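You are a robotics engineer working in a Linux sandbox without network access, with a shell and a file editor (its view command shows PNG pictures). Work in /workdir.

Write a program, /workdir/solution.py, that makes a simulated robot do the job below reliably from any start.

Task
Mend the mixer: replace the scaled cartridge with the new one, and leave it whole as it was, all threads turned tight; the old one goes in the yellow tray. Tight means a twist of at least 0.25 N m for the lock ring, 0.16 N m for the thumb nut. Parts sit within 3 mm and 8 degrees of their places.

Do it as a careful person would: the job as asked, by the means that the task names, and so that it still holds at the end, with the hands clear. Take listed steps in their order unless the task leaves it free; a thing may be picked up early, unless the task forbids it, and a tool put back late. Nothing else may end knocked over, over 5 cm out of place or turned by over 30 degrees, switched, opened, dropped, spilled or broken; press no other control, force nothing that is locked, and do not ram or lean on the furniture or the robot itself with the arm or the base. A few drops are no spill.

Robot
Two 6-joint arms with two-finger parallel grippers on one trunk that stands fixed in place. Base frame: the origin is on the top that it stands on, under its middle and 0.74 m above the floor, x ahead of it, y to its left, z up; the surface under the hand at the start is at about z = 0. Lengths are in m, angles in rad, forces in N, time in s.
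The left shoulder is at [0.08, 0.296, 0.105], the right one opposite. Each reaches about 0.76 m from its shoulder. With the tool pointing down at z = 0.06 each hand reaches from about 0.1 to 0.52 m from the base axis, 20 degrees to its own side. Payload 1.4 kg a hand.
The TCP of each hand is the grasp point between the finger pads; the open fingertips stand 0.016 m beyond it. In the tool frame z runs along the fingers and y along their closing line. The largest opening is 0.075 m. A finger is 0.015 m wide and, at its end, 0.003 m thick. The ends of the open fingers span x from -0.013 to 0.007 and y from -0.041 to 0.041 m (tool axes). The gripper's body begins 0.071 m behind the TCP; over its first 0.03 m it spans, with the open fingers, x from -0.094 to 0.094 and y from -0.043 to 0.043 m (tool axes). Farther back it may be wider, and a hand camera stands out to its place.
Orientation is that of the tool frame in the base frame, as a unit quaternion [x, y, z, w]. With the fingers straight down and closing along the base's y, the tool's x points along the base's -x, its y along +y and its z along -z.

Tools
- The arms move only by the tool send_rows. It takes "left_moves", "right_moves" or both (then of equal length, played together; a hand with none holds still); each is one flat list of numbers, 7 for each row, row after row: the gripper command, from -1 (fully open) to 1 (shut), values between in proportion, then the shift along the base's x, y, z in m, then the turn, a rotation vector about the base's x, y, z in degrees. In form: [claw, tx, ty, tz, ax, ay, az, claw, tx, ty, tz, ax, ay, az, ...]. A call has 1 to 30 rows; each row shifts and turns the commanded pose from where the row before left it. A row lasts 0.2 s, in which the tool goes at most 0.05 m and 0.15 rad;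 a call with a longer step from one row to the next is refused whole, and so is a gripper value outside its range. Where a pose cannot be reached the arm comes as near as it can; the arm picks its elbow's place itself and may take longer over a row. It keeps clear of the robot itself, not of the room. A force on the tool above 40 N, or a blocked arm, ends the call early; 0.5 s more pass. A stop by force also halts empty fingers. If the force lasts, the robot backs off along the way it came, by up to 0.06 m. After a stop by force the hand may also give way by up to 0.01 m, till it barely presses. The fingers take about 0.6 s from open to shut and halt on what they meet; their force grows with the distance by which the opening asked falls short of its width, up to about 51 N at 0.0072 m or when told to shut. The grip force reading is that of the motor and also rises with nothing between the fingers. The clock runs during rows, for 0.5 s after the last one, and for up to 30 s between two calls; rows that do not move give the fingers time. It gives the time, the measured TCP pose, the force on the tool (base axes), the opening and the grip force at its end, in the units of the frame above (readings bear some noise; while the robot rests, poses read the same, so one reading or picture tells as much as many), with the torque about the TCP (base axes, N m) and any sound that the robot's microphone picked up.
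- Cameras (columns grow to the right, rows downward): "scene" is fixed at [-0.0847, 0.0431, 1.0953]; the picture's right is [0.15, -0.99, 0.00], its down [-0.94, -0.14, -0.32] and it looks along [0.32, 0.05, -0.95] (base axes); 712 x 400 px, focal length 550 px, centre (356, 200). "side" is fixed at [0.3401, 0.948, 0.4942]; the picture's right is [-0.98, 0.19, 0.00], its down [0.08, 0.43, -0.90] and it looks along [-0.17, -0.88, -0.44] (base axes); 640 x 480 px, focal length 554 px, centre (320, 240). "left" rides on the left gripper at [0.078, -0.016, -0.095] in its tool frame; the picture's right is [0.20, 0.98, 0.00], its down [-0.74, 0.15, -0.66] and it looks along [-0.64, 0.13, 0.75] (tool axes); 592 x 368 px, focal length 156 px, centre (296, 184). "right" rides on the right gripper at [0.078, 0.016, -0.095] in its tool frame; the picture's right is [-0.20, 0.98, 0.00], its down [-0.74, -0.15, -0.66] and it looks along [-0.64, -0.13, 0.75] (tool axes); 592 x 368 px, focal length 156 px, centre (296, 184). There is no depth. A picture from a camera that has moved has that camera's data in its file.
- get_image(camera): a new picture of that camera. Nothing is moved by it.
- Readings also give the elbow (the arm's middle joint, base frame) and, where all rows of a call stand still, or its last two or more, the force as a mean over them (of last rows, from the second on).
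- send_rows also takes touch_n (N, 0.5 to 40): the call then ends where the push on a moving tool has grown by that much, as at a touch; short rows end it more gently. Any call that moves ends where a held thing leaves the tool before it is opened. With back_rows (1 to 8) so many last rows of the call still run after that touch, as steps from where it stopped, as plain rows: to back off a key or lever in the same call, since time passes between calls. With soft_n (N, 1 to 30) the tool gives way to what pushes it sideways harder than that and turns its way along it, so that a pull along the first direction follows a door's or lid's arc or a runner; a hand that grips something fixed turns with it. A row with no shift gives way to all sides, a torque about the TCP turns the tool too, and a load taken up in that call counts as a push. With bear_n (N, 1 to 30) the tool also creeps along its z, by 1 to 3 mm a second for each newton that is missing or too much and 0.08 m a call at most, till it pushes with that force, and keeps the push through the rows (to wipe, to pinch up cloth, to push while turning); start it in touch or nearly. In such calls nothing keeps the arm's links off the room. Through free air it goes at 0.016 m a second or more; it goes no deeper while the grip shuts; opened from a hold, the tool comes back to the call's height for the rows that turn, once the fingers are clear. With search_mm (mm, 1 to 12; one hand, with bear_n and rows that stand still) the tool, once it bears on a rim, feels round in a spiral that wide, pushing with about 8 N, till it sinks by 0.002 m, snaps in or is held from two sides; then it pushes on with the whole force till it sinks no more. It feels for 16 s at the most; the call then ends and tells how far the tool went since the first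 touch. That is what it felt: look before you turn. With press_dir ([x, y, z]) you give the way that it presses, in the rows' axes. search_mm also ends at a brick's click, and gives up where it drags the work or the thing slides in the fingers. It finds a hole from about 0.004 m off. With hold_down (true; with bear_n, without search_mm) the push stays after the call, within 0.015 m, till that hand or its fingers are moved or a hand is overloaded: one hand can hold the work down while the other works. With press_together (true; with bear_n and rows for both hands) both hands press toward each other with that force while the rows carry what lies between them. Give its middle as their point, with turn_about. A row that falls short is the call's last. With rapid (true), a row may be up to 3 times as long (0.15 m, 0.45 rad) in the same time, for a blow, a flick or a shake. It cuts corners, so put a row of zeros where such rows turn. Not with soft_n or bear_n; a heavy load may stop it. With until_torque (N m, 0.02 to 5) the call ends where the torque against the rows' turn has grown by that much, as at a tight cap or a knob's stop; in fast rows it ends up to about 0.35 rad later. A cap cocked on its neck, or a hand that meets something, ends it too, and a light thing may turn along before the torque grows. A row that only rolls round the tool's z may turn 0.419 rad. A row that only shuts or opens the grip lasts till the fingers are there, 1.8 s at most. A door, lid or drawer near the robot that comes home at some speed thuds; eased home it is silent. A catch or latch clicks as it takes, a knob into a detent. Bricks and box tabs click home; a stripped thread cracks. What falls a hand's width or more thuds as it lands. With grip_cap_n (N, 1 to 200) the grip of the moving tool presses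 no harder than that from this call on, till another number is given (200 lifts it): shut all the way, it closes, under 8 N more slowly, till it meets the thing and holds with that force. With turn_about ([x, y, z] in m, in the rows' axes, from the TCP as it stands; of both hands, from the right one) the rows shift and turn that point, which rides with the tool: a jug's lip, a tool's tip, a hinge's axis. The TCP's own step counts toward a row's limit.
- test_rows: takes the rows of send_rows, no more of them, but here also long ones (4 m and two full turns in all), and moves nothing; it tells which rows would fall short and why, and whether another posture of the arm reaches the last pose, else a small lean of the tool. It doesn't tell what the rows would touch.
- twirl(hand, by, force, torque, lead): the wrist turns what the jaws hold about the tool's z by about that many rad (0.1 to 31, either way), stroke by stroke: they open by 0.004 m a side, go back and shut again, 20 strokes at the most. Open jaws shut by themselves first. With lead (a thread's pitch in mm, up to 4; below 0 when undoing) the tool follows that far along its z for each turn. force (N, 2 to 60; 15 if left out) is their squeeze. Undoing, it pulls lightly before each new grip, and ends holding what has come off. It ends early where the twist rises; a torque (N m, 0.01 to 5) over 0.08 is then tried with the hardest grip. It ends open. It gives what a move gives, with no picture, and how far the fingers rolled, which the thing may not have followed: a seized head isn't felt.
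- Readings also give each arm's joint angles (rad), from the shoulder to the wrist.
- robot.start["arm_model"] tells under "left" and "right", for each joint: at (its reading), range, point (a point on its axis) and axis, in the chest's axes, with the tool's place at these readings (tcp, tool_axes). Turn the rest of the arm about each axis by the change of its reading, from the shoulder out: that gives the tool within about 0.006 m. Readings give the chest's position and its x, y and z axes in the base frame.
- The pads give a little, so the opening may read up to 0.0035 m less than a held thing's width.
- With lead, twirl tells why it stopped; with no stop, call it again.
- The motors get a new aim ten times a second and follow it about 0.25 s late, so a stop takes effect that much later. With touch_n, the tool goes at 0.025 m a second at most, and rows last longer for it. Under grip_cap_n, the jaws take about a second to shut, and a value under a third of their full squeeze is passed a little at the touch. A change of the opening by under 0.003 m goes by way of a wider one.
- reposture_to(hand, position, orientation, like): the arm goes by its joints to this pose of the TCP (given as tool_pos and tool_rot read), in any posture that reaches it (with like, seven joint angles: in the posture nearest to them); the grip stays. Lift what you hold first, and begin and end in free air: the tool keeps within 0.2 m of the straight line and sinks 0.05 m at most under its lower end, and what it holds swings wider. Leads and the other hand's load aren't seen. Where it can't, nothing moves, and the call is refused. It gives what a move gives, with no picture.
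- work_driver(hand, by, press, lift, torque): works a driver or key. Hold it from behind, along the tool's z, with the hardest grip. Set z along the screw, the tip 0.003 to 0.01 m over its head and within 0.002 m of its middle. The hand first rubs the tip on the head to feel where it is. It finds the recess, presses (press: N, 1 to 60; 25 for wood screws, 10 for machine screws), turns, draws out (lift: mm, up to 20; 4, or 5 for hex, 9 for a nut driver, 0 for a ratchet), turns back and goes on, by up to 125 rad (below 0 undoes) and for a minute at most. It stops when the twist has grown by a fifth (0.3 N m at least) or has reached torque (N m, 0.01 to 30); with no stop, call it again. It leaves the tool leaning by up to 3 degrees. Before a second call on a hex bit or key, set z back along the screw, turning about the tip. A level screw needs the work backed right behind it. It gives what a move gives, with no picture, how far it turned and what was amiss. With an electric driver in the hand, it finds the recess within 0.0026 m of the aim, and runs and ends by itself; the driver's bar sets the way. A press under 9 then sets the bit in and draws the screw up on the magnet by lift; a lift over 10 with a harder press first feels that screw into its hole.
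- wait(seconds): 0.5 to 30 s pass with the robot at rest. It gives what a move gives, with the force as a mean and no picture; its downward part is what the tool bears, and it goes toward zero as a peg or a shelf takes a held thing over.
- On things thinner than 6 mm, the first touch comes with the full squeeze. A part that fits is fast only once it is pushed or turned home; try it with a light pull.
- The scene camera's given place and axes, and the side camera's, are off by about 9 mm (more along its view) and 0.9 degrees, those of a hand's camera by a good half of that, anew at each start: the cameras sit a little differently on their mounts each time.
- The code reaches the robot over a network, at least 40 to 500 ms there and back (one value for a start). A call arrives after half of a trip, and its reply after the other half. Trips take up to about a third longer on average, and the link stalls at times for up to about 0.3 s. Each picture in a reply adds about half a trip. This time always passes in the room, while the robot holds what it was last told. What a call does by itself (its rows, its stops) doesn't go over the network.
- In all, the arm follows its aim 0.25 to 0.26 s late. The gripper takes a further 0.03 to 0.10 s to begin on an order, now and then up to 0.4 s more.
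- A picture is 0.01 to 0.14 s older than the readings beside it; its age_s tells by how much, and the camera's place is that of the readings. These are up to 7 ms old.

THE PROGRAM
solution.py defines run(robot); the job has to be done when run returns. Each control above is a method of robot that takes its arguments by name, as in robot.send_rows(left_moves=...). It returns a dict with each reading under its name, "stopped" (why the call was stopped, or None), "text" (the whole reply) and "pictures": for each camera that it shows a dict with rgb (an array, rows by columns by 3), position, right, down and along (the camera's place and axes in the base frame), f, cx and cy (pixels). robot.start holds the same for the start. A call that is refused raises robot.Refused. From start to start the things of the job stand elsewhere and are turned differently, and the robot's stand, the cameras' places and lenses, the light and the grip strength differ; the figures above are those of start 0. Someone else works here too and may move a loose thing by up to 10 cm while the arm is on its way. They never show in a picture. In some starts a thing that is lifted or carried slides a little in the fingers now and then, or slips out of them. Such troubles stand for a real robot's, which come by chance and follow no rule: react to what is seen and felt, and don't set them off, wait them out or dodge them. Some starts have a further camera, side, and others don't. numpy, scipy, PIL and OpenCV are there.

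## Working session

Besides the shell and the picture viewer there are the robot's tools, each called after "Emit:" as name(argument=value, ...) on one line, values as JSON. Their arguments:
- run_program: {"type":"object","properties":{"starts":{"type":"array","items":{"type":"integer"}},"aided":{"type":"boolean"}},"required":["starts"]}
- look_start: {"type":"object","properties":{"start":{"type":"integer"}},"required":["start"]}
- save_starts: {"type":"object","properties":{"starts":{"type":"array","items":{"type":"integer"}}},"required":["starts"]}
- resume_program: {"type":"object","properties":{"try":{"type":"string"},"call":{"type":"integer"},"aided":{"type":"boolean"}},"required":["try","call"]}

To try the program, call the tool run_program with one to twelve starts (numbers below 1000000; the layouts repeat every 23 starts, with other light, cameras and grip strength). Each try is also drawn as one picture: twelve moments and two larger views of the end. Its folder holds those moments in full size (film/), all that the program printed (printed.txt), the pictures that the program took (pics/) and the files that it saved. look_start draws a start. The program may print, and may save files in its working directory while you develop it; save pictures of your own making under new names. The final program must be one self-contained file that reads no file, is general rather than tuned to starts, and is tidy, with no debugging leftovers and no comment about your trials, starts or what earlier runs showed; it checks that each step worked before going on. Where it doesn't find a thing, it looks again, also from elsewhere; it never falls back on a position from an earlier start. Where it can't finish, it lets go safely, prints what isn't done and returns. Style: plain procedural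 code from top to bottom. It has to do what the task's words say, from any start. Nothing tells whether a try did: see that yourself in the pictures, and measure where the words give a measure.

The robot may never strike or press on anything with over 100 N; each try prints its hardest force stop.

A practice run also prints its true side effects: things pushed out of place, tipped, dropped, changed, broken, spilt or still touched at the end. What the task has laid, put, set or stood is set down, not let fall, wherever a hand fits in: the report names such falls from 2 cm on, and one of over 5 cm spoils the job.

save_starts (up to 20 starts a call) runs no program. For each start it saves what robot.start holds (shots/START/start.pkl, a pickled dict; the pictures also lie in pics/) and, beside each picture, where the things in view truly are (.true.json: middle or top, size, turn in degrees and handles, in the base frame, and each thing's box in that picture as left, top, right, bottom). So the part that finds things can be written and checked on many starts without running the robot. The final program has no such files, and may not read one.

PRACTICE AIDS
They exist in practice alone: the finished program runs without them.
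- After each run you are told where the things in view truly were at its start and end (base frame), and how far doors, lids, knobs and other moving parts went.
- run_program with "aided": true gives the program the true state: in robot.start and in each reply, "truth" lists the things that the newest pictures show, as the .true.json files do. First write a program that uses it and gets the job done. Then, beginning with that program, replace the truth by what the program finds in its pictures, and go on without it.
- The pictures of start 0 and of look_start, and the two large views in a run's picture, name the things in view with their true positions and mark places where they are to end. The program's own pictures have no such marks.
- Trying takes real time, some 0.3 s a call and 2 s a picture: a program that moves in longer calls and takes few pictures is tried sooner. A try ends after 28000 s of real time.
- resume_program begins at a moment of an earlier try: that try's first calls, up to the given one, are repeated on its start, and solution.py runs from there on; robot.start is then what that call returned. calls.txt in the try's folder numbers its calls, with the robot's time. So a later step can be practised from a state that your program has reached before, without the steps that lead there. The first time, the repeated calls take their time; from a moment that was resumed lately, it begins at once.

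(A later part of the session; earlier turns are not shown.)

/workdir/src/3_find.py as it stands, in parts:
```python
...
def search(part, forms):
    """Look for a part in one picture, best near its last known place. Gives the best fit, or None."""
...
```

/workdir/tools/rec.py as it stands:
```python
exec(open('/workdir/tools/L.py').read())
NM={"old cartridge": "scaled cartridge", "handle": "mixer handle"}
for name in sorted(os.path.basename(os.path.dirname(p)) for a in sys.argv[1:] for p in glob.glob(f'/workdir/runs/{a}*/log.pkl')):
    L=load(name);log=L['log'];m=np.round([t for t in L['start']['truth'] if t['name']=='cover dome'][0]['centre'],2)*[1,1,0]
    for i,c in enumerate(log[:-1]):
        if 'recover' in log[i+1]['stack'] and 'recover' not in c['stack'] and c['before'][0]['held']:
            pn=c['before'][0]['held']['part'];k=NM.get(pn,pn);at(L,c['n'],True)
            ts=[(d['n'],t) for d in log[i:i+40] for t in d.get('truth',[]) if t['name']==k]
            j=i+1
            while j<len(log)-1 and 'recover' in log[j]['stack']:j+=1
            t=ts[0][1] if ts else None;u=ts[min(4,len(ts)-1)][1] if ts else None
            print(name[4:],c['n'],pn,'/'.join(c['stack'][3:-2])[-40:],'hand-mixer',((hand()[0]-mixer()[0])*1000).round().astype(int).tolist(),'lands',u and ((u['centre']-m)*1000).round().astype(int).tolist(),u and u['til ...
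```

Emit:
run_program(starts=[0,1,2,6,8,10,12,14,17,19,21,22], aided=true)

```text
start 0: the program ran to its end; ended at 2915 s after 1828 calls; force stops 0; side effects: none; picture: runs/035_start0/film.png
truly, at the start (base frame, m): new cartridge middle [0.136, 0.072, 0.043], turned 43.0 degrees; mixer handle middle [0.208, 0.2, 0.136], turned -90.0 degrees; cover dome middle [0.24, 0.2, 0.109], turned -90.0 degrees; thumb nut middle [0.24, 0.2, 0.154], turned -90.0 degrees; yellow tray top [0.35, 0.03, 0.004], turned -160.0 degrees; leaflet middle [0.476, 0.382, 0.133], turned -74.0 degrees; scrap tray middle [0.35, 0.03, 0.013], turned -160.0 degrees
truly, at the end (base frame, m): new cartridge middle [0.238, 0.2, 0.113], turned -89.0 degrees; mixer handle middle [0.208, 0.2, 0.136], turned -89.0 degrees; cover dome middle [0.24, 0.2, 0.109], turned -91.0 degrees; thumb nut middle [0.24, 0.2, 0.154], turned -24.0 degrees; scaled cartridge middle [0.355, 0.027, 0.047], turned 25.0 degrees; yellow tray top [0.351, 0.03, 0.004], turned -160.0 degrees; leaflet middle [0.482, 0.383, 0.133], turned -74.0 degrees
FORCED 149 handle Mishap: the handle slipped out of the fingers.
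Mishap: the handle is not to be seen.
FORCED 315 cover dome Mishap: the cover dome slipped out of the fingers.
FORCED 443 old cartridge Mishap: the old cartridge slipped out of the fingers.
Mishap: the lock ring does not go into its place.
Mishap: the lock ring does not go into its place.
Mishap: the lock ring does not go into its place.
Mishap: the lock ring does not go into its place.
FORCED 1416 limit collar Mishap: the limit collar slipped out of the fingers.
FORCED 1512 cover dome Mishap: the cover dome slipped out of the fingers.
FORCED 1592 handle Mishap: the handle slipped out of the fingers.
FORCED 1669 thumb nut Mishap: the thumb nut slipped out of the fingers.
The mixer is mended.

start 1: the program ran to its end; ended at 806 s after 446 calls; force stops 0; side effects: none; picture: runs/035_start1/film.png
truly, at the start (base frame, m): new cartridge middle [0.16, 0.007, 0.043], turned -179.0 degrees; mixer handle middle [0.308, 0.15, 0.136], turned -90.0 degrees; cover dome middle [0.34, 0.15, 0.109], turned -90.0 degrees; thumb nut middle [0.34, 0.15, 0.154], turned -90.0 degrees; yellow tray top [0.227, -0.153, 0.004], turned -1.0 degrees; scrap tray middle [0.227, -0.153, 0.013], turned -1.0 degrees; leaflet middle [0.63, 0.463, 0.133], turned -89.0 degrees
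truly, at the end (base frame, m): new cartridge middle [0.16, 0.007, 0.043], turned -179.0 degrees; mixer handle middle [0.108, 0.348, 0.014], turned 53.0 degrees; cover dome middle [0.34, 0.15, 0.109], turned -90.0 degrees; thumb nut middle [0.1, 0.666, 0.008], turned 51.0 degrees; scaled cartridge middle [0.338, 0.15, 0.113], turned -90.0 degrees; yellow tray top [0.227, -0.153, 0.004], turned -1.0 degrees; scrap tray middle [0.227, -0.153, 0.013], turned -1.0 degrees
FORCED 147 handle Mishap: the handle slipped out of the fingers.
Mishap: the handle is not to be seen.
Mishap: the handle is not to be seen.
Mishap: the handle is not to be seen.
Mishap: the handle is not to be seen.
Mishap: the handle is not to be seen.
Mishap: the handle is not to be seen.
Mishap: the handle is not to be seen.
Stopped: too many mishaps with the handle.
Not done: remove the handle, remove the cover dome, remove the limit collar, remove the lock ring, discard the old cartridge, put on the new cartridge, put on the lock ring, put on the limit collar, put on the cover dome, put on the handle, put on the thumb nut, straighten the handle

start 2: the program ran to its end; ended at 2115 s after 1212 calls; force stops 0; side effects: none; picture: runs/035_start2/film.png
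truly, at the start (base frame, m): new cartridge middle [0.253, 0.122, 0.043], turned -122.0 degrees; mixer handle middle [0.309, 0.256, 0.136], turned -103.0 degrees; cover dome middle [0.34, 0.25, 0.109], turned -90.0 degrees; thumb nut middle [0.34, 0.25, 0.154], turned -93.0 degrees; yellow tray top [0.334, -0.095, 0.004], turned -52.0 degrees; scrap tray middle [0.334, -0.095, 0.013], turned -52.0 degrees; leaflet middle [0.604, 0.61, 0.133], turned -103.0 degrees
truly, at the end (base frame, m): new cartridge middle [0.338, 0.25, 0.113], turned -94.0 degrees; mixer handle middle [0.308, 0.251, 0.136], turned -92.0 degrees; cover dome middle [0.34, 0.25, 0.109], turned -68.0 degrees; thumb nut middle [0.34, 0.25, 0.154], turned -93.0 degrees; scaled cartridge middle [0.336, -0.09, 0.047], turned -139.0 degrees; yellow tray top [0.335, -0.096, 0.004], turned -52.0 degrees; scrap tray middle [0.335, -0.096, 0.013], turned -52.0 degrees
FORCED 150 handle Mishap: the handle slipped out of the fingers.
FORCED 178 cover dome Mishap: the cover dome slipped out of the fingers.
FORCED 314 new cartridge Mishap: the new cartridge slipped out of the fingers.
Mishap: the lock ring slipped out of the fingers.
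FORCED 729 limit collar Mishap: the limit collar slipped out of the fingers.
FORCED 808 cover dome Mishap: the cover dome slipped out of the fingers.
FORCED 885 handle Mishap: the handle slipped out of the fingers.
FORCED 976 thumb nut Mishap: the thumb nut slipped out of the fingers.
Mishap: the thumb nut slipped out of the fingers.
The mixer is mended.

start 6: the program ran to its end; ended at 2785 s after 1810 calls; force stops 0; side effects: none; picture: runs/035_start6/film.png
truly, at the start (base frame, m): new cartridge middle [0.163, 0.121, 0.043], turned -105.0 degrees; mixer handle middle [0.258, 0.15, 0.136], turned -90.0 degrees; cover dome middle [0.29, 0.15, 0.109], turned -90.0 degrees; thumb nut middle [0.29, 0.15, 0.154], turned -90.0 degrees; yellow tray top [0.143, -0.083, 0.004], turned -14.0 degrees; leaflet middle [0.502, 0.412, 0.133], turned -72.0 degrees; scrap tray middle [0.143, -0.083, 0.013], turned -14.0 degrees
truly, at the end (base frame, m): new cartridge middle [0.288, 0.15, 0.113], turned -91.0 degrees; limit collar middle [0.29, 0.15, 0.116], turned -87.0 degrees; mixer handle middle [0.15, 0.631, 0.007], turned -19.0 degrees; lock ring middle [0.29, 0.15, 0.101], turned 8.0 degrees; cover dome middle [0.333, 0.426, 0.017], turned 132.0 degrees; thumb nut middle [0.172, 0.492, 0.008], turned 39.0 degrees; scaled cartridge middle [0.147, -0.087, 0.047], turned -15.0 degrees; yellow tray top [0.143, -0.083, 0.004], turned -13.0 degrees; leaflet middle [0.502, 0.412, 0.133], turned -72.0 degrees; scrap tray middle [0.143, -0.083, 0.013], turned -13.0 degrees
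FORCED 123 thumb nut Mishap: the thumb nut slipped out of the fingers.
FORCED 172 cover dome Mishap: the cover dome slipped out of the fingers.
FORCED 255 lock ring Mishap: the lock ring slipped out of the fingers.
FORCED 316 old cartridge Mishap: the old cartridge slipped out of the fingers.
FORCED 435 new cartridge Mishap: the new cartridge slipped out of the fingers.
FORCED 590 lock ring Mishap: the lock ring slipped out of the fingers.
Mishap: the cover dome cannot be picked up.
Mishap: the cover dome cannot be picked up.
Mishap: the cover dome cannot be picked up.
Mishap: the cover dome cannot be picked up.
Mishap: the cover dome cannot be picked up.
Mishap: the cover dome cannot be picked up.
Mishap: the cover dome cannot be picked up.
Mishap: the cover dome cannot be picked up.
Stopped: too many mishaps with the cover dome.
Not done: put on the cover dome, put on the handle, put on the thumb nut, straighten the handle

start 8: the program ran to its end; ended at 1867 s after 883 calls; force stops 0; side effects: none; picture: runs/035_start8/film.png
truly, at the start (base frame, m): new cartridge middle [0.303, -0.066, 0.043], turned 37.0 degrees; mixer handle middle [0.308, 0.2, 0.136], turned -90.0 degrees; cover dome middle [0.34, 0.2, 0.109], turned -90.0 degrees; thumb nut middle [0.34, 0.2, 0.154], turned -90.0 degrees; yellow tray top [0.226, 0.095, 0.004], turned 6.0 degrees; scrap tray middle [0.226, 0.095, 0.013], turned 6.0 degrees; leaflet middle [0.559, 0.448, 0.133], turned -92.0 degrees
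truly, at the end (base frame, m): new cartridge middle [0.071, 0.62, 0.019], turned 10.0 degrees; mixer handle middle [0.109, 0.54, 0.007], turned 122.0 degrees; lock ring middle [0.038, 0.572, 0.008], turned 140.0 degrees; cover dome middle [0.199, 0.624, 0.017], turned -2.0 degrees; thumb nut middle [0.263, 0.477, 0.008], turned 3.0 degrees; scaled cartridge middle [0.23, 0.092, 0.047], turned -121.0 degrees; yellow tray top [0.227, 0.095, 0.004], turned 6.0 degrees; leaflet middle [0.559, 0.448, 0.133], turned -92.0 degrees
FORCED 126 thumb nut Mishap: the thumb nut slipped out of the fingers.
FORCED 154 handle Mishap: the handle slipped out of the fingers.
FORCED 238 cover dome Mishap: the cover dome slipped out of the fingers.
FORCED 284 limit collar Mishap: the limit collar slipped out of the fingers.
FORCED 371 lock ring Mishap: the lock ring slipped out of the fingers.
FORCED 539 new cartridge Mishap: the new cartridge slipped out of the fingers.
Stopped: the new cartridge cannot be stood up.
Not done: put on the new cartridge, put on the lock ring, put on the limit collar, put on the cover dome, put on the handle, put on the thumb nut, straighten the handle

start 10: the program ran to its end; ended at 1191 s after 660 calls; force stops 0; side effects: mt old was dropped, not set down; mt lever was dropped, not set down; mt nut was dropped, not set down; picture: runs/035_start10/film.png
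truly, at the start (base frame, m): new cartridge middle [0.154, 0.024, 0.043], turned -135.0 degrees; mixer handle middle [0.258, 0.2, 0.136], turned -90.0 degrees; cover dome middle [0.29, 0.2, 0.109], turned -90.0 degrees; thumb nut middle [0.29, 0.2, 0.154], turned -90.0 degrees; yellow tray top [0.307, -0.107, 0.004], turned -69.0 degrees; leaflet middle [0.604, 0.383, 0.133], turned -88.0 degrees; scrap tray middle [0.307, -0.107, 0.013], turned -69.0 degrees
truly, at the end (base frame, m): new cartridge middle [0.154, 0.024, 0.043], turned -135.0 degrees; limit collar middle [0.323, 0.304, 0.005], turned -66.0 degrees; mixer handle middle [0.262, 0.337, 0.007], turned -82.0 degrees; lock ring middle [0.075, 0.57, 0.008], turned 128.0 degrees; cover dome middle [0.298, 0.441, 0.017], turned 45.0 degrees; thumb nut middle [0.243, 0.484, 0.008], turned 4.0 degrees; scaled cartridge middle [0.275, -0.119, 0.024], turned -128.0 degrees; yellow tray top [0.305, -0.109, 0.004], turned -69.0 degrees; scrap tray middle [0.305, -0.109, 0.013], turned -69.0 degrees
FORCED 125 thumb nut Mishap: the thumb nut slipped out of the fingers.
FORCED 154 handle Mishap: the handle slipped out of the fingers.
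FORCED 187 cover dome Mishap: the cover dome slipped out of the fingers.
FORCED 213 limit collar Mishap: the limit collar slipped out of the fingers.
FORCED 274 lock ring Mishap: the lock ring slipped out of the fingers.
FORCED 360 old cartridge Mishap: the old cartridge slipped out of the fingers.
Mishap: the old cartridge is not to be seen.
Mishap: the old cartridge is not to be seen.
Mishap: the old cartridge is not to be seen.
Mishap: the old cartridge is not to be seen.
Mishap: the old cartridge is not to be seen.
Mishap: the old cartridge is not to be seen.
Mishap: the old cartridge is not to be seen.
Stopped: too many mishaps with the old cartridge.
Not done: discard the old cartridge, put on the new cartridge, put on the lock ring, put on the limit collar, put on the cover dome, put on the handle, put on the thumb nut, straighten the handle

start 12: the program ran to its end; ended at 1728 s after 1012 calls; force stops 0; side effects: none; picture: runs/035_start12/film.png
truly, at the start (base frame, m): new cartridge middle [0.245, -0.127, 0.043], turned 129.0 degrees; mixer handle middle [0.308, 0.15, 0.136], turned -90.0 degrees; cover dome middle [0.34, 0.15, 0.109], turned -90.0 degrees; thumb nut middle [0.34, 0.15, 0.154], turned -90.0 degrees; yellow tray top [0.387, -0.093, 0.004], turned -106.0 degrees; leaflet middle [0.57, 0.364, 0.133], turned -94.0 degrees; scrap tray middle [0.387, -0.093, 0.013], turned -106.0 degrees
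truly, at the end (base frame, m): new cartridge middle [0.339, 0.15, 0.113], turned -89.0 degrees; mixer handle middle [0.309, 0.15, 0.136], turned -89.0 degrees; cover dome middle [0.34, 0.15, 0.109], turned -93.0 degrees; thumb nut middle [0.34, 0.15, 0.154], turned -23.0 degrees; scaled cartridge middle [0.395, -0.096, 0.047], turned -110.0 degrees; yellow tray top [0.394, -0.097, 0.004], turned -103.0 degrees
FORCED 152 handle Mishap: the handle slipped out of the fingers.
FORCED 314 new cartridge Mishap: the new cartridge slipped out of the fingers.
FORCED 558 limit collar Mishap: the limit collar slipped out of the fingers.
FORCED 733 handle Mishap: the handle slipped out of the fingers.
FORCED 848 thumb nut Mishap: the thumb nut slipped out of the fingers.
The mixer is mended.

start 14: the program ran to its end; ended at 857 s after 413 calls; force stops 0; side effects: none; picture: runs/035_start14/film.png
truly, at the start (base frame, m): new cartridge middle [0.199, 0.108, 0.043], turned -35.0 degrees; mixer handle middle [0.308, 0.15, 0.136], turned -90.0 degrees; cover dome middle [0.34, 0.15, 0.109], turned -90.0 degrees; thumb nut middle [0.34, 0.15, 0.154], turned -90.0 degrees; yellow tray top [0.177, -0.081, 0.004], turned -177.0 degrees; leaflet middle [0.546, 0.505, 0.133], turned -105.0 degrees; scrap tray middle [0.177, -0.081, 0.013], turned -177.0 degrees
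truly, at the end (base frame, m): new cartridge middle [0.204, 0.089, 0.043], turned -51.0 degrees; limit collar middle [0.255, 0.662, 0.005], turned 0.0 degrees; mixer handle middle [0.166, 0.629, 0.007], turned -19.0 degrees; cover dome middle [0.026, 0.628, 0.017], turned 34.0 degrees; thumb nut middle [0.113, 0.664, 0.008], turned 52.0 degrees; scaled cartridge middle [0.342, 0.124, 0.124], turned -92.0 degrees; yellow tray top [0.177, -0.081, 0.004], turned -177.0 degrees; leaflet middle [0.546, 0.505, 0.133], turned -105.0 degrees; scrap tray middle [0.177, -0.081, 0.013], turned -177.0 degrees
FORCED 245 lock ring Mishap: the lock ring slipped out of the fingers.
FORCED 337 old cartridge Mishap: the old cartridge slipped out of the fingers.
Stopped: the old cartridge cannot be stood up.
Not done: discard the old cartridge, put on the new cartridge, put on the lock ring, put on the limit collar, put on the cover dome, put on the handle, put on the thumb nut, straighten the handle

start 17: the program ran to its end; ended at 1765 s after 977 calls; force stops 0; side effects: none; picture: runs/035_start17/film.png
truly, at the start (base frame, m): new cartridge middle [0.244, 0.122, 0.043], turned -11.0 degrees; mixer handle middle [0.308, 0.15, 0.136], turned -90.0 degrees; cover dome middle [0.34, 0.15, 0.109], turned -90.0 degrees; thumb nut middle [0.34, 0.15, 0.154], turned -90.0 degrees; yellow tray top [0.29, -0.178, 0.004], turned -92.0 degrees; scrap tray middle [0.29, -0.178, 0.013], turned -92.0 degrees; leaflet middle [0.631, 0.365, 0.133], turned -86.0 degrees
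truly, at the end (base frame, m): new cartridge middle [0.339, 0.15, 0.113], turned -89.0 degrees; mixer handle middle [0.174, 0.59, 0.014], turned 30.0 degrees; cover dome middle [0.34, 0.15, 0.109], turned -90.0 degrees; thumb nut middle [0.122, 0.666, 0.008], turned 53.0 degrees; scaled cartridge middle [0.296, -0.178, 0.047], turned -125.0 degrees; yellow tray top [0.29, -0.178, 0.004], turned -92.0 degrees; scrap tray middle [0.29, -0.178, 0.013], turned -92.0 degrees
FORCED 147 handle Mishap: the handle slipped out of the fingers.
FORCED 314 new cartridge Mishap: the new cartridge slipped out of the fingers.
FORCED 571 lock ring Mishap: the lock ring slipped out of the fingers.
FORCED 824 handle Mishap: the handle slipped out of the fingers.
Stopped: the handle cannot be stood up.
Not done: put on the handle, put on the thumb nut, straighten the handle

start 19: the program ran to its end; ended at 2027 s after 1037 calls; force stops 0; side effects: none; picture: runs/035_start19/film.png
truly, at the start (base frame, m): new cartridge middle [0.188, -0.01, 0.043], turned 117.0 degrees; mixer handle middle [0.308, 0.15, 0.136], turned -90.0 degrees; cover dome middle [0.34, 0.15, 0.109], turned -90.0 degrees; thumb nut middle [0.34, 0.15, 0.154], turned -90.0 degrees; yellow tray top [0.26, -0.167, 0.004], turned -58.0 degrees; scrap tray middle [0.26, -0.167, 0.013], turned -58.0 degrees; leaflet middle [0.607, 0.407, 0.133], turned -79.0 degrees
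truly, at the end (base frame, m): new cartridge middle [0.338, 0.15, 0.113], turned -90.0 degrees; mixer handle middle [0.308, 0.15, 0.136], turned -90.0 degrees; cover dome middle [0.34, 0.15, 0.109], turned -93.0 degrees; thumb nut middle [0.34, 0.15, 0.154], turned -30.0 degrees; scaled cartridge middle [0.256, -0.163, 0.047], turned -129.0 degrees; yellow tray top [0.26, -0.167, 0.004], turned -58.0 degrees; scrap tray middle [0.26, -0.167, 0.013], turned -58.0 degrees
FORCED 308 new cartridge Mishap: the new cartridge slipped out of the fingers.
FORCED 454 lock ring Mishap: the lock ring slipped out of the fingers.
FORCED 591 limit collar Mishap: the limit collar slipped out of the fingers.
FORCED 769 handle Mishap: the handle slipped out of the fingers.
The mixer is mended.

start 21: the program ran to its end; ended at 840 s after 463 calls; force stops 0; side effects: none; picture: runs/035_start21/film.png
truly, at the start (base frame, m): new cartridge middle [0.2, -0.112, 0.043], turned -21.0 degrees; mixer handle middle [0.208, 0.1, 0.136], turned -90.0 degrees; cover dome middle [0.24, 0.1, 0.109], turned -90.0 degrees; thumb nut middle [0.24, 0.1, 0.154], turned -90.0 degrees; yellow tray top [0.367, -0.223, 0.004], turned -64.0 degrees; scrap tray middle [0.367, -0.223, 0.013], turned -64.0 degrees; leaflet middle [0.448, 0.475, 0.133], turned -88.0 degrees
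truly, at the end (base frame, m): new cartridge middle [0.2, -0.112, 0.043], turned -21.0 degrees; mixer handle middle [0.155, 0.341, 0.01], turned -35.0 degrees; cover dome middle [0.24, 0.1, 0.109], turned -90.0 degrees; thumb nut middle [0.127, 0.667, 0.008], turned 73.0 degrees; scaled cartridge middle [0.238, 0.1, 0.113], turned -90.0 degrees; yellow tray top [0.367, -0.223, 0.004], turned -64.0 degrees; leaflet middle [0.448, 0.475, 0.133], turned -88.0 degrees; scrap tray middle [0.367, -0.223, 0.013], turned -64.0 degrees
FORCED 150 handle Mishap: the handle slipped out of the fingers.
Mishap: the handle is not to be seen.
Mishap: the handle is not to be seen.
Mishap: the handle is not to be seen.
Mishap: the handle is not to be seen.
Mishap: the handle is not to be seen.
Mishap: the handle is not to be seen.
Mishap: the handle is not to be seen.
Stopped: too many mishaps with the handle.
Not done: remove the handle, remove the cover dome, remove the limit collar, remove the lock ring, discard the old cartridge, put on the new cartridge, put on the lock ring, put on the limit collar, put on the cover dome, put on the handle, put on the thumb nut, straighten the handle

start 22: the program ran to its end; ended at 1165 s after 694 calls; force stops 0; side effects: none; picture: runs/035_start22/film.png
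truly, at the start (base frame, m): new cartridge middle [0.234, -0.081, 0.043], turned -74.0 degrees; mixer handle middle [0.208, 0.1, 0.136], turned -90.0 degrees; cover dome middle [0.24, 0.1, 0.109], turned -90.0 degrees; thumb nut middle [0.24, 0.1, 0.154], turned -90.0 degrees; yellow tray top [0.361, -0.145, 0.004], turned -54.0 degrees; leaflet middle [0.408, 0.455, 0.133], turned -84.0 degrees; scrap tray middle [0.361, -0.145, 0.013], turned -54.0 degrees
truly, at the end (base frame, m): new cartridge middle [0.27, 0.03, 0.041], turned -168.0 degrees; limit collar middle [0.119, 0.666, 0.005], turned 29.0 degrees; mixer handle middle [0.253, 0.369, 0.007], turned -121.0 degrees; lock ring middle [0.035, 0.627, 0.008], turned 87.0 degrees; cover dome middle [0.215, 0.503, 0.017], turned 10.0 degrees; thumb nut middle [0.257, 0.458, 0.008], turned 25.0 degrees; scaled cartridge middle [0.378, -0.16, 0.047], turned -95.0 degrees; yellow tray top [0.361, -0.145, 0.004], turned -54.0 degrees; leaflet middle [0.41, 0.456, 0.133], turned -84.0 degrees; scrap tray middle [0.361, -0.145, 0.013], turned -54.0 degrees
FORCED 129 thumb nut Mishap: the thumb nut slipped out of the fingers.
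FORCED 158 handle Mishap: the handle slipped out of the fingers.
FORCED 191 cover dome Mishap: the cover dome slipped out of the fingers.
FORCED 214 limit collar Mishap: the limit collar slipped out of the fingers.
FORCED 297 lock ring Mishap: the lock ring slipped out of the fingers.
FORCED 382 new cartridge Mishap: the new cartridge slipped out of the fingers.
Mishap: the new cartridge is not to be seen.
Mishap: the new cartridge is not to be seen.
Mishap: the new cartridge is not to be seen.
Mishap: the new cartridge is not to be seen.
Mishap: the new cartridge is not to be seen.
Mishap: the new cartridge is not to be seen.
Mishap: the new cartridge is not to be seen.
Stopped: too many mishaps with the new cartridge.
Not done: put on the new cartridge, put on the lock ring, put on the limit collar, put on the cover dome, put on the handle, put on the thumb nut, straighten the handle
```

```bash
cd /workdir; python3 tools/rec.py 035 | cut -c1-200
```

```text
start0 150 handle sist/remove/park/free_spot/travel/follow hand-mixer [10, 22, 192] lands [90, 155, 10] 180 abs [0.33, 0.355, 0.01] recover calls 155
start0 316 cover dome /remove/take_off/lift_off/rise/go/follow hand-mixer [-1, 2, 146] lands [-1, 1, 112] 5 abs [0.239, 0.201, 0.112] recover calls 37
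start0 444 old cartridge discard/take_off/lift_off/rise/go/follow hand-mixer [-1, 1, 190] lands [-18, 16, 132] 45 abs [0.222, 0.216, 0.132] recover calls 99
start0 802 lock ring ersist/put_on/lower_into_place/go/follow hand-mixer [2, 3, 131] lands [-142, 358, 189] 3 abs [0.098, 0.558, 0.189] recover calls 24
start0 943 lock ring ersist/put_on/lower_into_place/go/follow hand-mixer [2, 2, 130] lands [-142, 359, 192] 3 abs [0.098, 0.559, 0.192] recover calls 25
start0 1075 lock ring ersist/put_on/lower_into_place/go/follow hand-mixer [2, 1, 130] lands [-140, 358, 190] 2 abs [0.1, 0.558, 0.19] recover calls 25
start0 1212 lock ring ersist/put_on/lower_into_place/go/follow hand-mixer [-1, 1, 129] lands [-140, 358, 193] 3 abs [0.1, 0.558, 0.193] recover calls 25
start0 1417 limit collar st/put_on/lower_into_place/travel/follow hand-mixer [-114, 429, 196] lands [-174, 461, 5] 0 abs [0.066, 0.661, 0.005] recover calls 32
start0 1513 cover dome persist/put_on/fetch/take/rise/go/follow hand-mixer [-47, 423, 97] lands [-34, 422, 17] 0 abs [0.206, 0.622, 0.017] recover calls 15
start0 1593 handle persist/put_on/fetch/take/rise/go/follow hand-mixer [-158, 347, 154] lands [-161, 350, 7] 11 abs [0.079, 0.55, 0.007] recover calls 15
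start0 1670 thumb nut persist/put_on/fetch/take/rise/go/follow hand-mixer [-124, 452, 106] lands [-125, 459, 8] 0 abs [0.115, 0.659, 0.008] recover calls 15
start1 148 handle sist/remove/park/free_spot/travel/follow hand-mixer [-36, 181, 189] lands [-232, 198, 14] 90 abs [0.108, 0.348, 0.014] recover calls 295
start10 126 thumb nut sist/remove/park/free_spot/travel/follow hand-mixer [-85, 318, 191] lands [-41, 284, 8] 0 abs [0.249, 0.484, 0.008] recover calls 14
start10 155 handle sist/remove/park/free_spot/travel/follow hand-mixer [-4, 227, 190] lands [-26, 138, 7] 11 abs [0.264, 0.338, 0.007] recover calls 20
start10 188 cover dome sist/remove/park/free_spot/travel/follow hand-mixer [-85, 316, 191] lands [9, 237, 17] 0 abs [0.299, 0.437, 0.017] recover calls 14
start10 214 limit collar sist/remove/park/free_spot/travel/follow hand-mixer [22, 164, 189] lands [33, 104, 5] 0 abs [0.323, 0.304, 0.005] recover calls 14
start10 275 lock ring sist/remove/park/free_spot/travel/follow hand-mixer [-18, 253, 190] lands [31, 174, 8] 180 abs [0.321, 0.374, 0.008] recover calls 69
start10 361 old cartridge st/persist/persist/discard/travel/follow hand-mixer [18, -301, 179] lands [-15, -319, 24] 85 abs [0.275, -0.119, 0.024] recover calls 296
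start12 153 handle sist/remove/park/free_spot/travel/follow hand-mixer [-29, 247, 189] lands [-66, 164, 7] 11 abs [0.274, 0.314, 0.007] recover calls 17
start12 315 new cartridge st/put_on/lower_into_place/travel/follow hand-mixer [-37, -170, 192] lands [-125, -221, 16] 90 abs [0.215, -0.071, 0.016] recover calls 69
start12 559 limit collar st/put_on/lower_into_place/travel/follow hand-mixer [-106, 350, 190] lands [-72, 364, 15] 90 abs [0.268, 0.514, 0.015] recover calls 62
start12 734 handle ut_on/fetch/park/free_spot/travel/follow hand-mixer [-48, 281, 188] lands [81, 232, 7] 11 abs [0.421, 0.382, 0.007] recover calls 14
start12 849 thumb nut st/put_on/lower_into_place/travel/follow hand-mixer [-80, 326, 188] lands [-111, 365, 8] 0 abs [0.229, 0.515, 0.008] recover calls 14
start14 246 lock ring sist/remove/park/free_spot/travel/follow hand-mixer [-9, 60, 192] lands [-186, 7, 8] 180 abs [0.154, 0.157, 0.008] recover calls 76
start14 338 old cartridge st/persist/persist/discard/travel/follow hand-mixer [-35, -98, 195] lands [2, -26, 124] 73 abs [0.342, 0.124, 0.124] recover calls 71
start17 148 handle sist/remove/park/free_spot/travel/follow hand-mixer [-206, 401, 192] lands [-171, 336, 7] 11 abs [0.169, 0.486, 0.007] recover calls 17
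start17 315 new cartridge ut_on/fetch/park/free_spot/travel/follow hand-mixer [-43, 46, 190] lands [48, 229, 16] 90 abs [0.388, 0.379, 0.016] recover calls 178
start17 572 lock ring persist/put_on/fetch/take/rise/go/follow hand-mixer [-104, 567, 109] lands [-103, 570, 8] 0 abs [0.237, 0.72, 0.008] recover calls 15
start17 825 handle persist/put_on/fetch/take/rise/go/follow hand-mixer [-172, 334, 190] lands [-150, 419, 14] 90 abs [0.19, 0.569, 0.014] recover calls 149
start19 309 new cartridge st/put_on/lower_into_place/travel/follow hand-mixer [-78, -82, 189] lands [-150, -79, 17] 90 abs [0.19, 0.071, 0.017] recover calls 66
start19 455 lock ring st/put_on/lower_into_place/travel/follow hand-mixer [-122, 372, 195] lands [-127, 424, 8] 0 abs [0.213, 0.574, 0.008] recover calls 14
start19 592 limit collar st/put_on/lower_into_place/travel/follow hand-mixer [-107, 394, 200] lands [-96, 444, 15] 90 abs [0.244, 0.594, 0.015] recover calls 63
start19 770 handle st/put_on/lower_into_place/travel/follow hand-mixer [-61, 273, 188] lands [-161, 264, 10] 180 abs [0.179, 0.414, 0.01] recover calls 77
start2 151 handle sist/remove/park/free_spot/travel/follow hand-mixer [-246, 302, 191] lands [-198, 275, 7] 11 abs [0.142, 0.525, 0.007] recover calls 14
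start2 179 cover dome sist/remove/park/free_spot/travel/follow hand-mixer [-40, 141, 190] lands [0, 214, 17] 0 abs [0.34, 0.464, 0.017] recover calls 14
start2 315 new cartridge persist/put_on/fetch/take/rise/go/follow hand-mixer [-85, -131, 167] lands [-24, -179, 19] 90 abs [0.316, 0.071, 0.019] recover calls 210
start2 592 lock ring persist/put_on/fetch/take/rise/go/follow hand-mixer [-154, 392, 94] lands [-149, 393, 8] 0 abs [0.191, 0.643, 0.008] recover calls 15
start2 730 limit collar persist/put_on/fetch/take/rise/go/follow hand-mixer [-289, 400, 122] lands [-280, 417, 5] 0 abs [0.06, 0.667, 0.005] recover calls 15
start2 809 cover dome st/put_on/lower_into_place/travel/follow hand-mixer [-39, 192, 195] lands [1, 213, 17] 0 abs [0.341, 0.463, 0.017] recover calls 14
start2 886 handle ut_on/fetch/park/free_spot/travel/follow hand-mixer [-241, 303, 191] lands [-231, 286, 7] 11 abs [0.109, 0.536, 0.007] recover calls 14
start2 977 thumb nut persist/put_on/fetch/take/rise/go/follow hand-mixer [-223, 416, 83] lands [-197, 449, 8] 180 abs [0.143, 0.699, 0.008] recover calls 88
start21 151 handle sist/remove/park/free_spot/travel/follow hand-mixer [14, 37, 191] lands [-85, 241, 10] 180 abs [0.155, 0.341, 0.01] recover calls 309
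start22 130 thumb nut sist/remove/park/free_spot/travel/follow hand-mixer [-27, 399, 189] lands [17, 358, 8] 0 abs [0.257, 0.458, 0.008] recover calls 14
start22 159 handle sist/remove/park/free_spot/travel/follow hand-mixer [0, 374, 187] lands [13, 269, 7] 11 abs [0.253, 0.369, 0.007] recover calls 20
start22 192 cover dome sist/remove/park/free_spot/travel/follow hand-mixer [-72, 430, 190] lands [-25, 403, 17] 0 abs [0.215, 0.503, 0.017] recover calls 14
start22 215 limit collar /remove/take_off/lift_off/rise/go/follow hand-mixer [0, 1, 191] lands [1, -1, 125] 20 abs [0.241, 0.099, 0.125] recover calls 36
start22 298 lock ring /remove/take_off/lift_off/rise/go/follow hand-mixer [-2, 2, 192] lands [0, 0, 106] 0 abs [0.24, 0.1, 0.106] recover calls 38
start22 383 new cartridge st/put_on/lower_into_place/travel/follow hand-mixer [-1, 0, 190] lands [30, -70, 41] 90 abs [0.27, 0.03, 0.041] recover calls 308
start6 124 thumb nut sist/remove/park/free_spot/travel/follow hand-mixer [-215, 403, 183] lands [-118, 342, 8] 0 abs [0.172, 0.492, 0.008] recover calls 14
start6 173 cover dome sist/remove/park/free_spot/travel/follow hand-mixer [15, 125, 190] lands [43, 276, 17] 0 abs [0.333, 0.426, 0.017] recover calls 14
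start6 256 lock ring /remove/take_off/lift_off/rise/go/follow hand-mixer [-1, 1, 169] lands [0, 0, 106] 0 abs [0.29, 0.15, 0.106] recover calls 47
start6 317 old cartridge st/persist/persist/discard/travel/follow hand-mixer [-143, -239, 85] lands [-80, -130, 18] 90 abs [0.21, 0.02, 0.018] recover calls 67
start6 436 new cartridge st/put_on/lower_into_place/travel/follow hand-mixer [0, -1, 191] lands [180, -185, 16] 90 abs [0.47, -0.035, 0.016] recover calls 77
start6 591 lock ring st/put_on/lower_into_place/travel/follow hand-mixer [-191, 450, 191] lands [-263, 475, 8] 0 abs [0.027, 0.625, 0.008] recover calls 32
start8 127 thumb nut sist/remove/park/free_spot/travel/follow hand-mixer [-133, 316, 191] lands [-79, 275, 8] 0 abs [0.261, 0.475, 0.008] recover calls 14
start8 155 handle sist/remove/park/free_spot/travel/follow hand-mixer [-68, 250, 190] lands [-13, 166, 10] 180 abs [0.327, 0.366, 0.01] recover calls 74
start8 239 cover dome /remove/take_off/lift_off/rise/go/follow hand-mixer [1, 1, 192] lands [3, 2, 122] 14 abs [0.343, 0.202, 0.122] recover calls 37
start8 285 limit collar /remove/take_off/lift_off/rise/go/follow hand-mixer [0, 0, 158] lands [0, 0, 116] 0 abs [0.34, 0.2, 0.116] recover calls 39
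start8 372 lock ring sist/remove/park/free_spot/travel/follow hand-mixer [-17, 129, 191] lands [-91, 278, 18] 150 abs [0.249, 0.478, 0.018] recover calls 126
start8 540 new cartridge persist/put_on/fetch/take/rise/go/follow hand-mixer [-33, -266, 171] lands [111, -336, 16] 90 abs [0.451, -0.136, 0.016] recover calls 340
```

```bash
cd /workdir && awk '$1>=520 && $1<=800' runs/035_start0/trace.txt | cut -c1-190 | grep -v "locate" | head -120
```

```text
 528     press_down True z 24.7 F [-0.6, 0.4, 5.6] 
 531     let_go old cartridge [0.04, 0.597, 0.043] yaw 159.0 tilt 0 age 0
 535    recognise 1 [0.93, 0.87] old cartridge/0 n=0 share 0.00 score 0.93 x [36.4,599.0,0.0] size 0.000 true-est [-2.8,-4.6,0.0] yaw -111 tilt 0 age 0
 535    recognise 1 [0.9, 0.86] old cartridge/0 n=0 share 0.00 score 0.90 x [36.4,601.0,0.0] size 0.000 true-est [-4.8,-4.2,0.0] yaw -111 tilt 0 age 0
 535    recognise 1 [0.93, 0.82] old cartridge/0 n=0 share 0.00 score 0.93 x [36.4,597.0,0.0] size 0.000 true-est [-0.9,-4.9,0.0] yaw -111 tilt 0 age 0
 535    search old cartridge/0 n=0 share 0.00 score 0.93 x [36.4,599.0,0.0] size 0.000 true-est [-2.8,-4.6,0.0] yaw -111 tilt 0 age 0
 535    choose_grip [90. 13.] roll -5
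 542    recognise 3 [0.93, 0.77] old cartridge/0 n=0 share 0.00 score 0.93 x [36.0,597.7,0.0] size 0.000 true-est [-4.9,-2.1,0.0] yaw -111 tilt 0 age 0
 542    track old cartridge/0 n=84 share 0.63 score 0.00 x [36.9,597.2,2.0] size 0.006 true-est [-3.9,-2.1,-2.0] yaw -111 tilt 0 age 0
 542    track old cartridge/0 n=95 share 0.73 score 0.00 x [37.9,594.9,5.1] size -0.011 true-est [-1.9,-3.6,-5.1] yaw -111 tilt 0 age 0
 542    track old cartridge/0 n=100 share 0.76 score 0.00 x [35.7,594.9,7.4] size -0.026 true-est [-3.8,-4.7,-7.4] yaw -111 tilt 0 age 0
 542    inspect old cartridge/0 n=100 share 0.76 score 0.00 x [35.7,594.9,7.4] size -0.026 true-est [-3.8,-4.7,-7.4] yaw -111 tilt 0 age 0
 542  discard old cartridge t=926
 547   see_tray [350.0,28.0,0.0] true [0.35, 0.03, 0.013]
 547   fetch old cartridge t=941
 551    search old cartridge/0 n=0 share 0.00 score 0.93 x [35.4,599.0,0.0] size 0.000 true-est [-2.5,-5.8,0.0] yaw -111 tilt 0 age 0
 551    choose_grip [90. 13.] roll -5
 558    recognise 3 [0.92] old cartridge/0 n=0 share 0.00 score 0.92 x [36.4,597.7,0.0] size 0.000 true-est [-4.7,-1.9,0.0] yaw -111 tilt 0 age 0
 558    track old cartridge/0 n=83 share 0.63 score 0.00 x [36.5,597.1,2.0] size 0.006 true-est [-4.3,-2.4,-2.0] yaw -111 tilt 0 age 0
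 558    track old cartridge/0 n=97 share 0.74 score 0.00 x [38.2,595.2,5.9] size -0.019 true-est [-1.8,-3.2,-5.9] yaw -111 tilt 0 age 0
 558    track old cartridge/0 n=97 share 0.73 score 0.00 x [36.2,594.9,8.0] size -0.030 true-est [-3.3,-4.4,-8.0] yaw -111 tilt 0 age 0
 558    inspect old cartridge/0 n=97 share 0.73 score 0.00 x [36.2,594.9,8.0] size -0.030 true-est [-3.3,-4.4,-8.0] yaw -111 tilt 0 age 0
 558    take old cartridge t=963
 558     choose_grip [90. 13.] roll -5
 560     track old cartridge/0 n=80 share 0.61 score 0.00 x [37.6,594.2,8.0] size -0.033 true-est [2.8,-3.8,-8.0] yaw -111 tilt 0 age 0
 564     track old cartridge/0 n=121 share 0.66 score 0.00 x [37.8,593.9,7.7] size -0.033 true-est [3.1,-3.6,-7.7] yaw -111 tilt 0 age 0
 565     close_on True w 0.0183 f 51 hand [36.8,594.8,54.1]
 565     hold [11.3,-0.0,45.0] HELD true-est [3.1,-3.6,-7.7] yaw -112 tilt 0 age 0
 569   see_tray [354.0,26.0,0.0] true [0.35, 0.03, 0.013]
 573   press_down True z 7.5 F [3.0, -4.2, 9.4] HELD true-est [2.4,0.8,-3.5] yaw -112 tilt 0 age 0
 576   let_go old cartridge [0.355, 0.027, 0.047] yaw 25.0 tilt 0 age 0
 576  put_on new cartridge t=994
 576   fetch new cartridge t=994
 580    search new cartridge/0 n=0 share 0.00 score 0.96 x [131.4,70.0,0.0] size 0.000 true-est [1.5,6.1,0.0] yaw 133 tilt 0 age 0
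 580    choose_grip [-50.  13.] roll 23
 583    track new cartridge/0 n=71 share 0.76 score 0.00 x [131.8,69.8,0.2] size 0.001 true-est [1.9,5.6,-0.2] yaw 133 tilt 0 age 0
 583    track new cartridge/0 n=71 share 0.76 score 0.00 x [131.8,69.8,0.2] size 0.001 true-est [1.9,5.6,-0.2] yaw 133 tilt 0 age 0
 583    bearing -24 blue 0.02 true [133.0, 14.0]
 583    inspect new cartridge/0 n=71 share 0.76 score 0.00 x [131.8,69.8,0.2] size 0.001 true-est [2.3,5.2,-0.2] yaw 157 tilt 0 age 0
 583    take new cartridge t=1002
 583     choose_grip [-40.  13.] roll 9
 585     track new cartridge/0 n=119 share 0.89 score 0.00 x [131.0,71.7,-0.6] size 0.007 true-est [3.2,5.1,0.6] yaw 173 tilt 0 age 0
 590     track new cartridge/0 n=151 share 0.85 score 0.00 x [131.5,69.1,-0.2] size 0.001 true-est [-1.1,5.8,0.2] yaw 174 tilt 0 age 0
 591     close_on True w 0.0187 f 51 hand [132.3,70.2,47.1]
 591     hold [9.9,-0.0,46.2] HELD true-est [-1.9,5.9,0.2] yaw 173 tilt 1 age 0
 592   lower_into_place new cartridge t=1014
 609    press_down True z 75.4 F [0.9, 0.3, 9.8] HELD true-est [0.8,1.7,1.6] yaw 174 tilt 1 age 0
 609    find_slot  t=1031
 618    press_down True z 74.7 F [0.5, -1.4, 10.3] HELD true-est [1.1,1.3,1.4] yaw 174 tilt 4 age 0
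 619    is_seated False new cartridge [0.24, 0.2, 0.119] yaw 64.0 tilt 4 age 0
 626    press_down True z 102.9 F [0.3, -3.2, 8.3] HELD true-est [0.5,1.5,1.1] yaw 174 tilt 1 age 0
 627    is_seated False new cartridge [0.237, 0.203, 0.147] yaw 84.0 tilt 1 age 0
 642    press_down True z 75.4 F [2.4, 0.4, 8.2] HELD true-est [0.2,1.4,1.6] yaw 174 tilt 1 age 0
 642    find_slot  t=1069
 651    press_down True z 74.3 F [1.1, -1.4, 10.4] HELD true-est [1.7,-0.5,1.8] yaw 173 tilt 4 age 0
 652    is_seated False new cartridge [0.24, 0.2, 0.119] yaw 64.0 tilt 4 age 0
 667    press_down True z 75.2 F [0.1, -2.6, 10.0] HELD true-est [0.5,1.3,1.8] yaw 174 tilt 2 age 0
 667    find_slot  t=1101
 676    press_down True z 74.3 F [1.6, -2.7, 11.2] HELD true-est [0.4,1.5,1.8] yaw 173 tilt 4 age 0
 677    is_seated True new cartridge [0.24, 0.201, 0.119] yaw 64.0 tilt 4 age 0
 680   let_go new cartridge [0.24, 0.2, 0.119] yaw 65.0 tilt 3 age 0
 680  put_on lock ring t=1120
 680   fetch lock ring t=1120
 684    search lock ring/0 n=0 share 0.00 score 0.78 x [271.0,704.0,0.0] size 0.000 true-est [-3.5,-1.9,0.0] yaw 0 tilt 0 age 0
 684    choose_grip [60. 13.] roll -2
 691    recognise 3 [0.82] lock ring/0 n=0 share 0.00 score 0.82 x [272.7,699.0,0.0] size 0.000 true-est [1.7,1.0,0.0] yaw 0 tilt 0 age 0
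 691    track lock ring/0 n=96 share 0.91 score 0.00 x [270.2,698.8,5.4] size 0.009 true-est [0.7,-1.3,-5.4] yaw 0 tilt 0 age 0
 691    track lock ring/0 n=96 share 0.96 score 0.00 x [269.8,698.3,5.1] size 0.003 true-est [0.9,-1.9,-5.1] yaw 0 tilt 0 age 0
 691    track lock ring/0 n=44 share 0.44 score 0.00 x [267.8,699.8,6.6] size -0.014 true-est [-1.4,-2.9,-6.6] yaw 0 tilt 0 age 0
 691    inspect lock ring/0 n=44 share 0.44 score 0.00 x [267.8,699.8,6.6] size -0.014 true-est [-1.4,-2.9,-6.6] yaw 0 tilt 0 age 0
 691    take lock ring t=1139
 691     choose_grip [60. 13.] roll -3
 693     track lock ring/0 n=90 share 0.89 score 0.00 x [269.3,697.6,7.6] size -0.009 true-est [2.9,-0.3,-7.6] yaw 0 tilt 0 age 0
 697     press_down True z 6.9 F [0.4, -0.2, 5.6] 
 698     feel_table z 5.9 lowest 6.6 lock ring/0 n=90 share 0.89 score 0.00 x [269.9,698.9,5.9] size 0.005 true-est [1.5,-0.4,-5.9] yaw 0 tilt 0 age 0
 701     track lock ring/0 n=101 share 0.93 score 0.00 x [270.0,698.3,5.3] size 0.003 true-est [2.0,-0.0,-5.3] yaw 0 tilt 0 age 0
 702     close_on True w 0.0470 f 51 hand [269.9,699.2,13.2]
 702     hold [2.6,-0.0,7.5] HELD true-est [1.5,0.3,-5.3] yaw -0 tilt 0 age 0
 703   lower_into_place lock ring t=1156
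 717    press_down True z 100.4 F [1.8, 0.0, 9.6] HELD true-est [0.2,0.0,-0.4] yaw -0 tilt 1 age 0
 718    press_down True z 100.2 F [2.0, 0.6, 9.4] HELD true-est [0.1,0.1,-0.2] yaw -0 tilt 2 age 0
 722    comes_off True lock ring [0.24, 0.2, 0.118] yaw 143.0 tilt 1 age 0
 722    is_seated False lock ring [0.24, 0.2, 0.118] yaw 143.0 tilt 1 age 0
 733    press_down True z 105.8 F [0.8, -2.1, 8.9] HELD true-est [0.3,0.5,0.2] yaw -0 tilt 3 age 0
 734    press_down True z 105.8 F [0.8, -2.9, 9.5] HELD true-est [0.4,0.6,0.2] yaw -0 tilt 3 age 0
 735    is_seated False lock ring [0.239, 0.199, 0.114] yaw -58.0 tilt 3 age 0
 744    press_down True z 100.3 F [0.5, -0.9, 8.9] HELD true-est [-0.6,-0.2,-0.3] yaw -0 tilt 2 age 0
 745    press_down True z 100.1 F [2.3, -1.6, 9.7] HELD true-est [-0.3,0.1,-0.1] yaw -0 tilt 3 age 0
 749    comes_off True lock ring [0.239, 0.201, 0.118] yaw 143.0 tilt 2 age 0
 749    is_seated False lock ring [0.239, 0.201, 0.118] yaw 143.0 tilt 2 age 0
 761    press_down True z 100.3 F [-0.2, -1.2, 9.2] HELD true-est [-0.3,0.6,-0.3] yaw -0 tilt 3 age 0
 762    press_down True z 99.9 F [1.2, -0.1, 9.9] HELD true-est [0.9,0.5,0.1] yaw -0 tilt 3 age 0
 766    comes_off True lock ring [0.239, 0.201, 0.117] yaw 143.0 tilt 2 age 0
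 766    is_seated False lock ring [0.239, 0.201, 0.117] yaw 143.0 tilt 2 age 0
 776    press_down True z 106.7 F [3.2, -2.0, 8.2] HELD true-est [0.6,0.5,0.3] yaw -0 tilt 2 age 0
 777    is_seated False lock ring [0.241, 0.199, 0.115] yaw -58.0 tilt 2 age 0
 788    press_down True z 106.9 F [2.8, 1.0, 6.8] HELD true-est [-0.1,0.5,0.1] yaw -0 tilt 2 age 0
 789    is_seated False lock ring [0.238, 0.198, 0.115] yaw -58.0 tilt 2 age 0
 800    press_down True z 106.5 F [1.6, -2.6, 9.6] HELD true-est [-1.2,-0.1,0.5] yaw -0 tilt 2 age 0
```

```bash
cd /workdir && python3 - <<'E'
import glob,re
import numpy as np
print('bearing')
for f in sorted(glob.glob('runs/03[0-5]*/trace.txt')+glob.glob('runs/028*/trace.txt')):
    L=open(f).read().split('\n');out=[]
    for i,l in enumerate(L):
        m=re.search(r'bearing (\S+) blue (\S+) true \[([^,\]]+)',l)
        if m and 'new cartridge' in L[i+1]:
            e=(float(m[1])-float(m[3])+180)%360-180
            out.append('%s:%+.0f'%(m[2],e))
    seat=[]
    for i,l in enumerate(L):
        if 'is_seated' in l and 'new cartridge' in l:
            p=[x for x in L[i-3:i] if 'press_down' in x][-1]
            seat.append((re.search(r'z (\S+)',p)[1],l.split()[2],re.search(r'(\S+)\] yaw (\S+)',l).groups(),'slot' if any('find_slot' in x for x in L[i-3:i]) else ''))
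    print(f[5:-10],' '.join(out),'|',seat)
E
```

```text
bearing
028_start11 0.27:-8 | [('70.8', 'True', ('0.113', '-96.0'), 'slot')]
028_start12 0.28:+9 0.33:+9 0.27:+10 0.26:+10 0.29:+7 0.26:+9 0.31:+9 0.20:+12 0.26:+11 0.25:+10 0.21:+11 0.24:+9 0.21:+10 0.28:+9 0.26:+8 0.19:+11 0.28:+10 0.31:+9 0.27:+8 0.23:+7 0.23:+8 0.28:+8 0.24:+9 0.26:+10 0.29:+9 | [('63.7', 'True', ('0.113', '-89.0'), '')]
028_start2 0.17:+6 | [('71.2', 'True', ('0.113', '-86.0'), '')]
028_start20 0.29:-6 | [('71.7', 'True', ('0.113', '-89.0'), '')]
028_start4 0.11:-7 0.29:+5 | [('70.3', 'True', ('0.113', '-89.0'), '')]
028_start9 0.31:+5 | [('68.7', 'True', ('0.113', '-89.0'), '')]
030_start10 0.11:-2 | [('68.8', 'True', ('0.113', '-91.0'), '')]
030_start13 0.42:-5 | [('71.7', 'True', ('0.113', '-90.0'), '')]
030_start15 0.14:-7 0.23:-1 | [('71.4', 'True', ('0.113', '-89.0'), '')]
030_start16 0.26:-11 | [('72.0', 'True', ('0.113', '-87.0'), '')]
030_start17 0.04:-12 0.19:-8 | [('69.6', 'True', ('0.113', '-87.0'), '')]
030_start18 0.28:+8 | [('70.3', 'True', ('0.113', '-89.0'), '')]
030_start19 0.27:+9 | [('70.5', 'True', ('0.113', '-93.0'), '')]
030_start21 0.36:-8 | [('69.9', 'True', ('0.113', '-86.0'), '')]
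030_start22 0.25:-5 | [('71.3', 'True', ('0.113', '-90.0'), '')]
030_start5 0.14:+7 | [('70.7', 'True', ('0.113', '-91.0'), '')]
030_start7 0.26:+8 | [('103.7', 'False', ('0.147', '-89.0'), ''), ('103.4', 'False', ('0.147', '-89.0'), ''), ('69.3', 'True', ('0.113', '-90.0'), '')]
032_start101  | []
033_start0  | []
033_start20  | []
034_start0 0.14:+3 0.22:-5 0.21:+0 | []
034_start13 0.41:-6 0.30:-6 | []
034_start17 0.13:-13 0.26:-104 0.21:-94 | []
034_start20 0.20:-9 0.23:-8 | []
034_start3 0.22:+7 0.25:+5 | []
034_start8 0.15:-8 0.20:-5 | []
035_start0 0.02:-157 | [('74.7', 'False', ('0.119', '64.0'), 'slot'), ('102.9', 'False', ('0.147', '84.0'), ''), ('74.3', 'False', ('0.119', '64.0'), 'slot'), ('74.3', 'True', ('0.119', '64.0'), 'slot')]
035_start1  | []
035_start10  | []
035_start12 0.30:+7 0.23:+10 0.23:+9 | [('69.6', 'True', ('0.114', '-89.0'), '')]
035_start14  | []
035_start17 0.13:-13 0.13:+12 0.14:+10 | [('68.0', 'True', ('0.113', '-89.0'), 'slot')]
035_start19 0.19:+10 0.35:+9 0.29:+9 | [('71.0', 'True', ('0.113', '-90.0'), 'slot')]
035_start2 0.20:+7 0.28:+10 0.26:+11 | [('71.8', 'True', ('0.113', '-96.0'), 'slot')]
035_start21  | []
035_start22 0.27:-5 | []
035_start6 0.22:-8 0.25:-7 0.24:-8 | [('70.7', 'True', ('0.113', '-91.0'), 'slot')]
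035_start8 0.17:-9 | []
```

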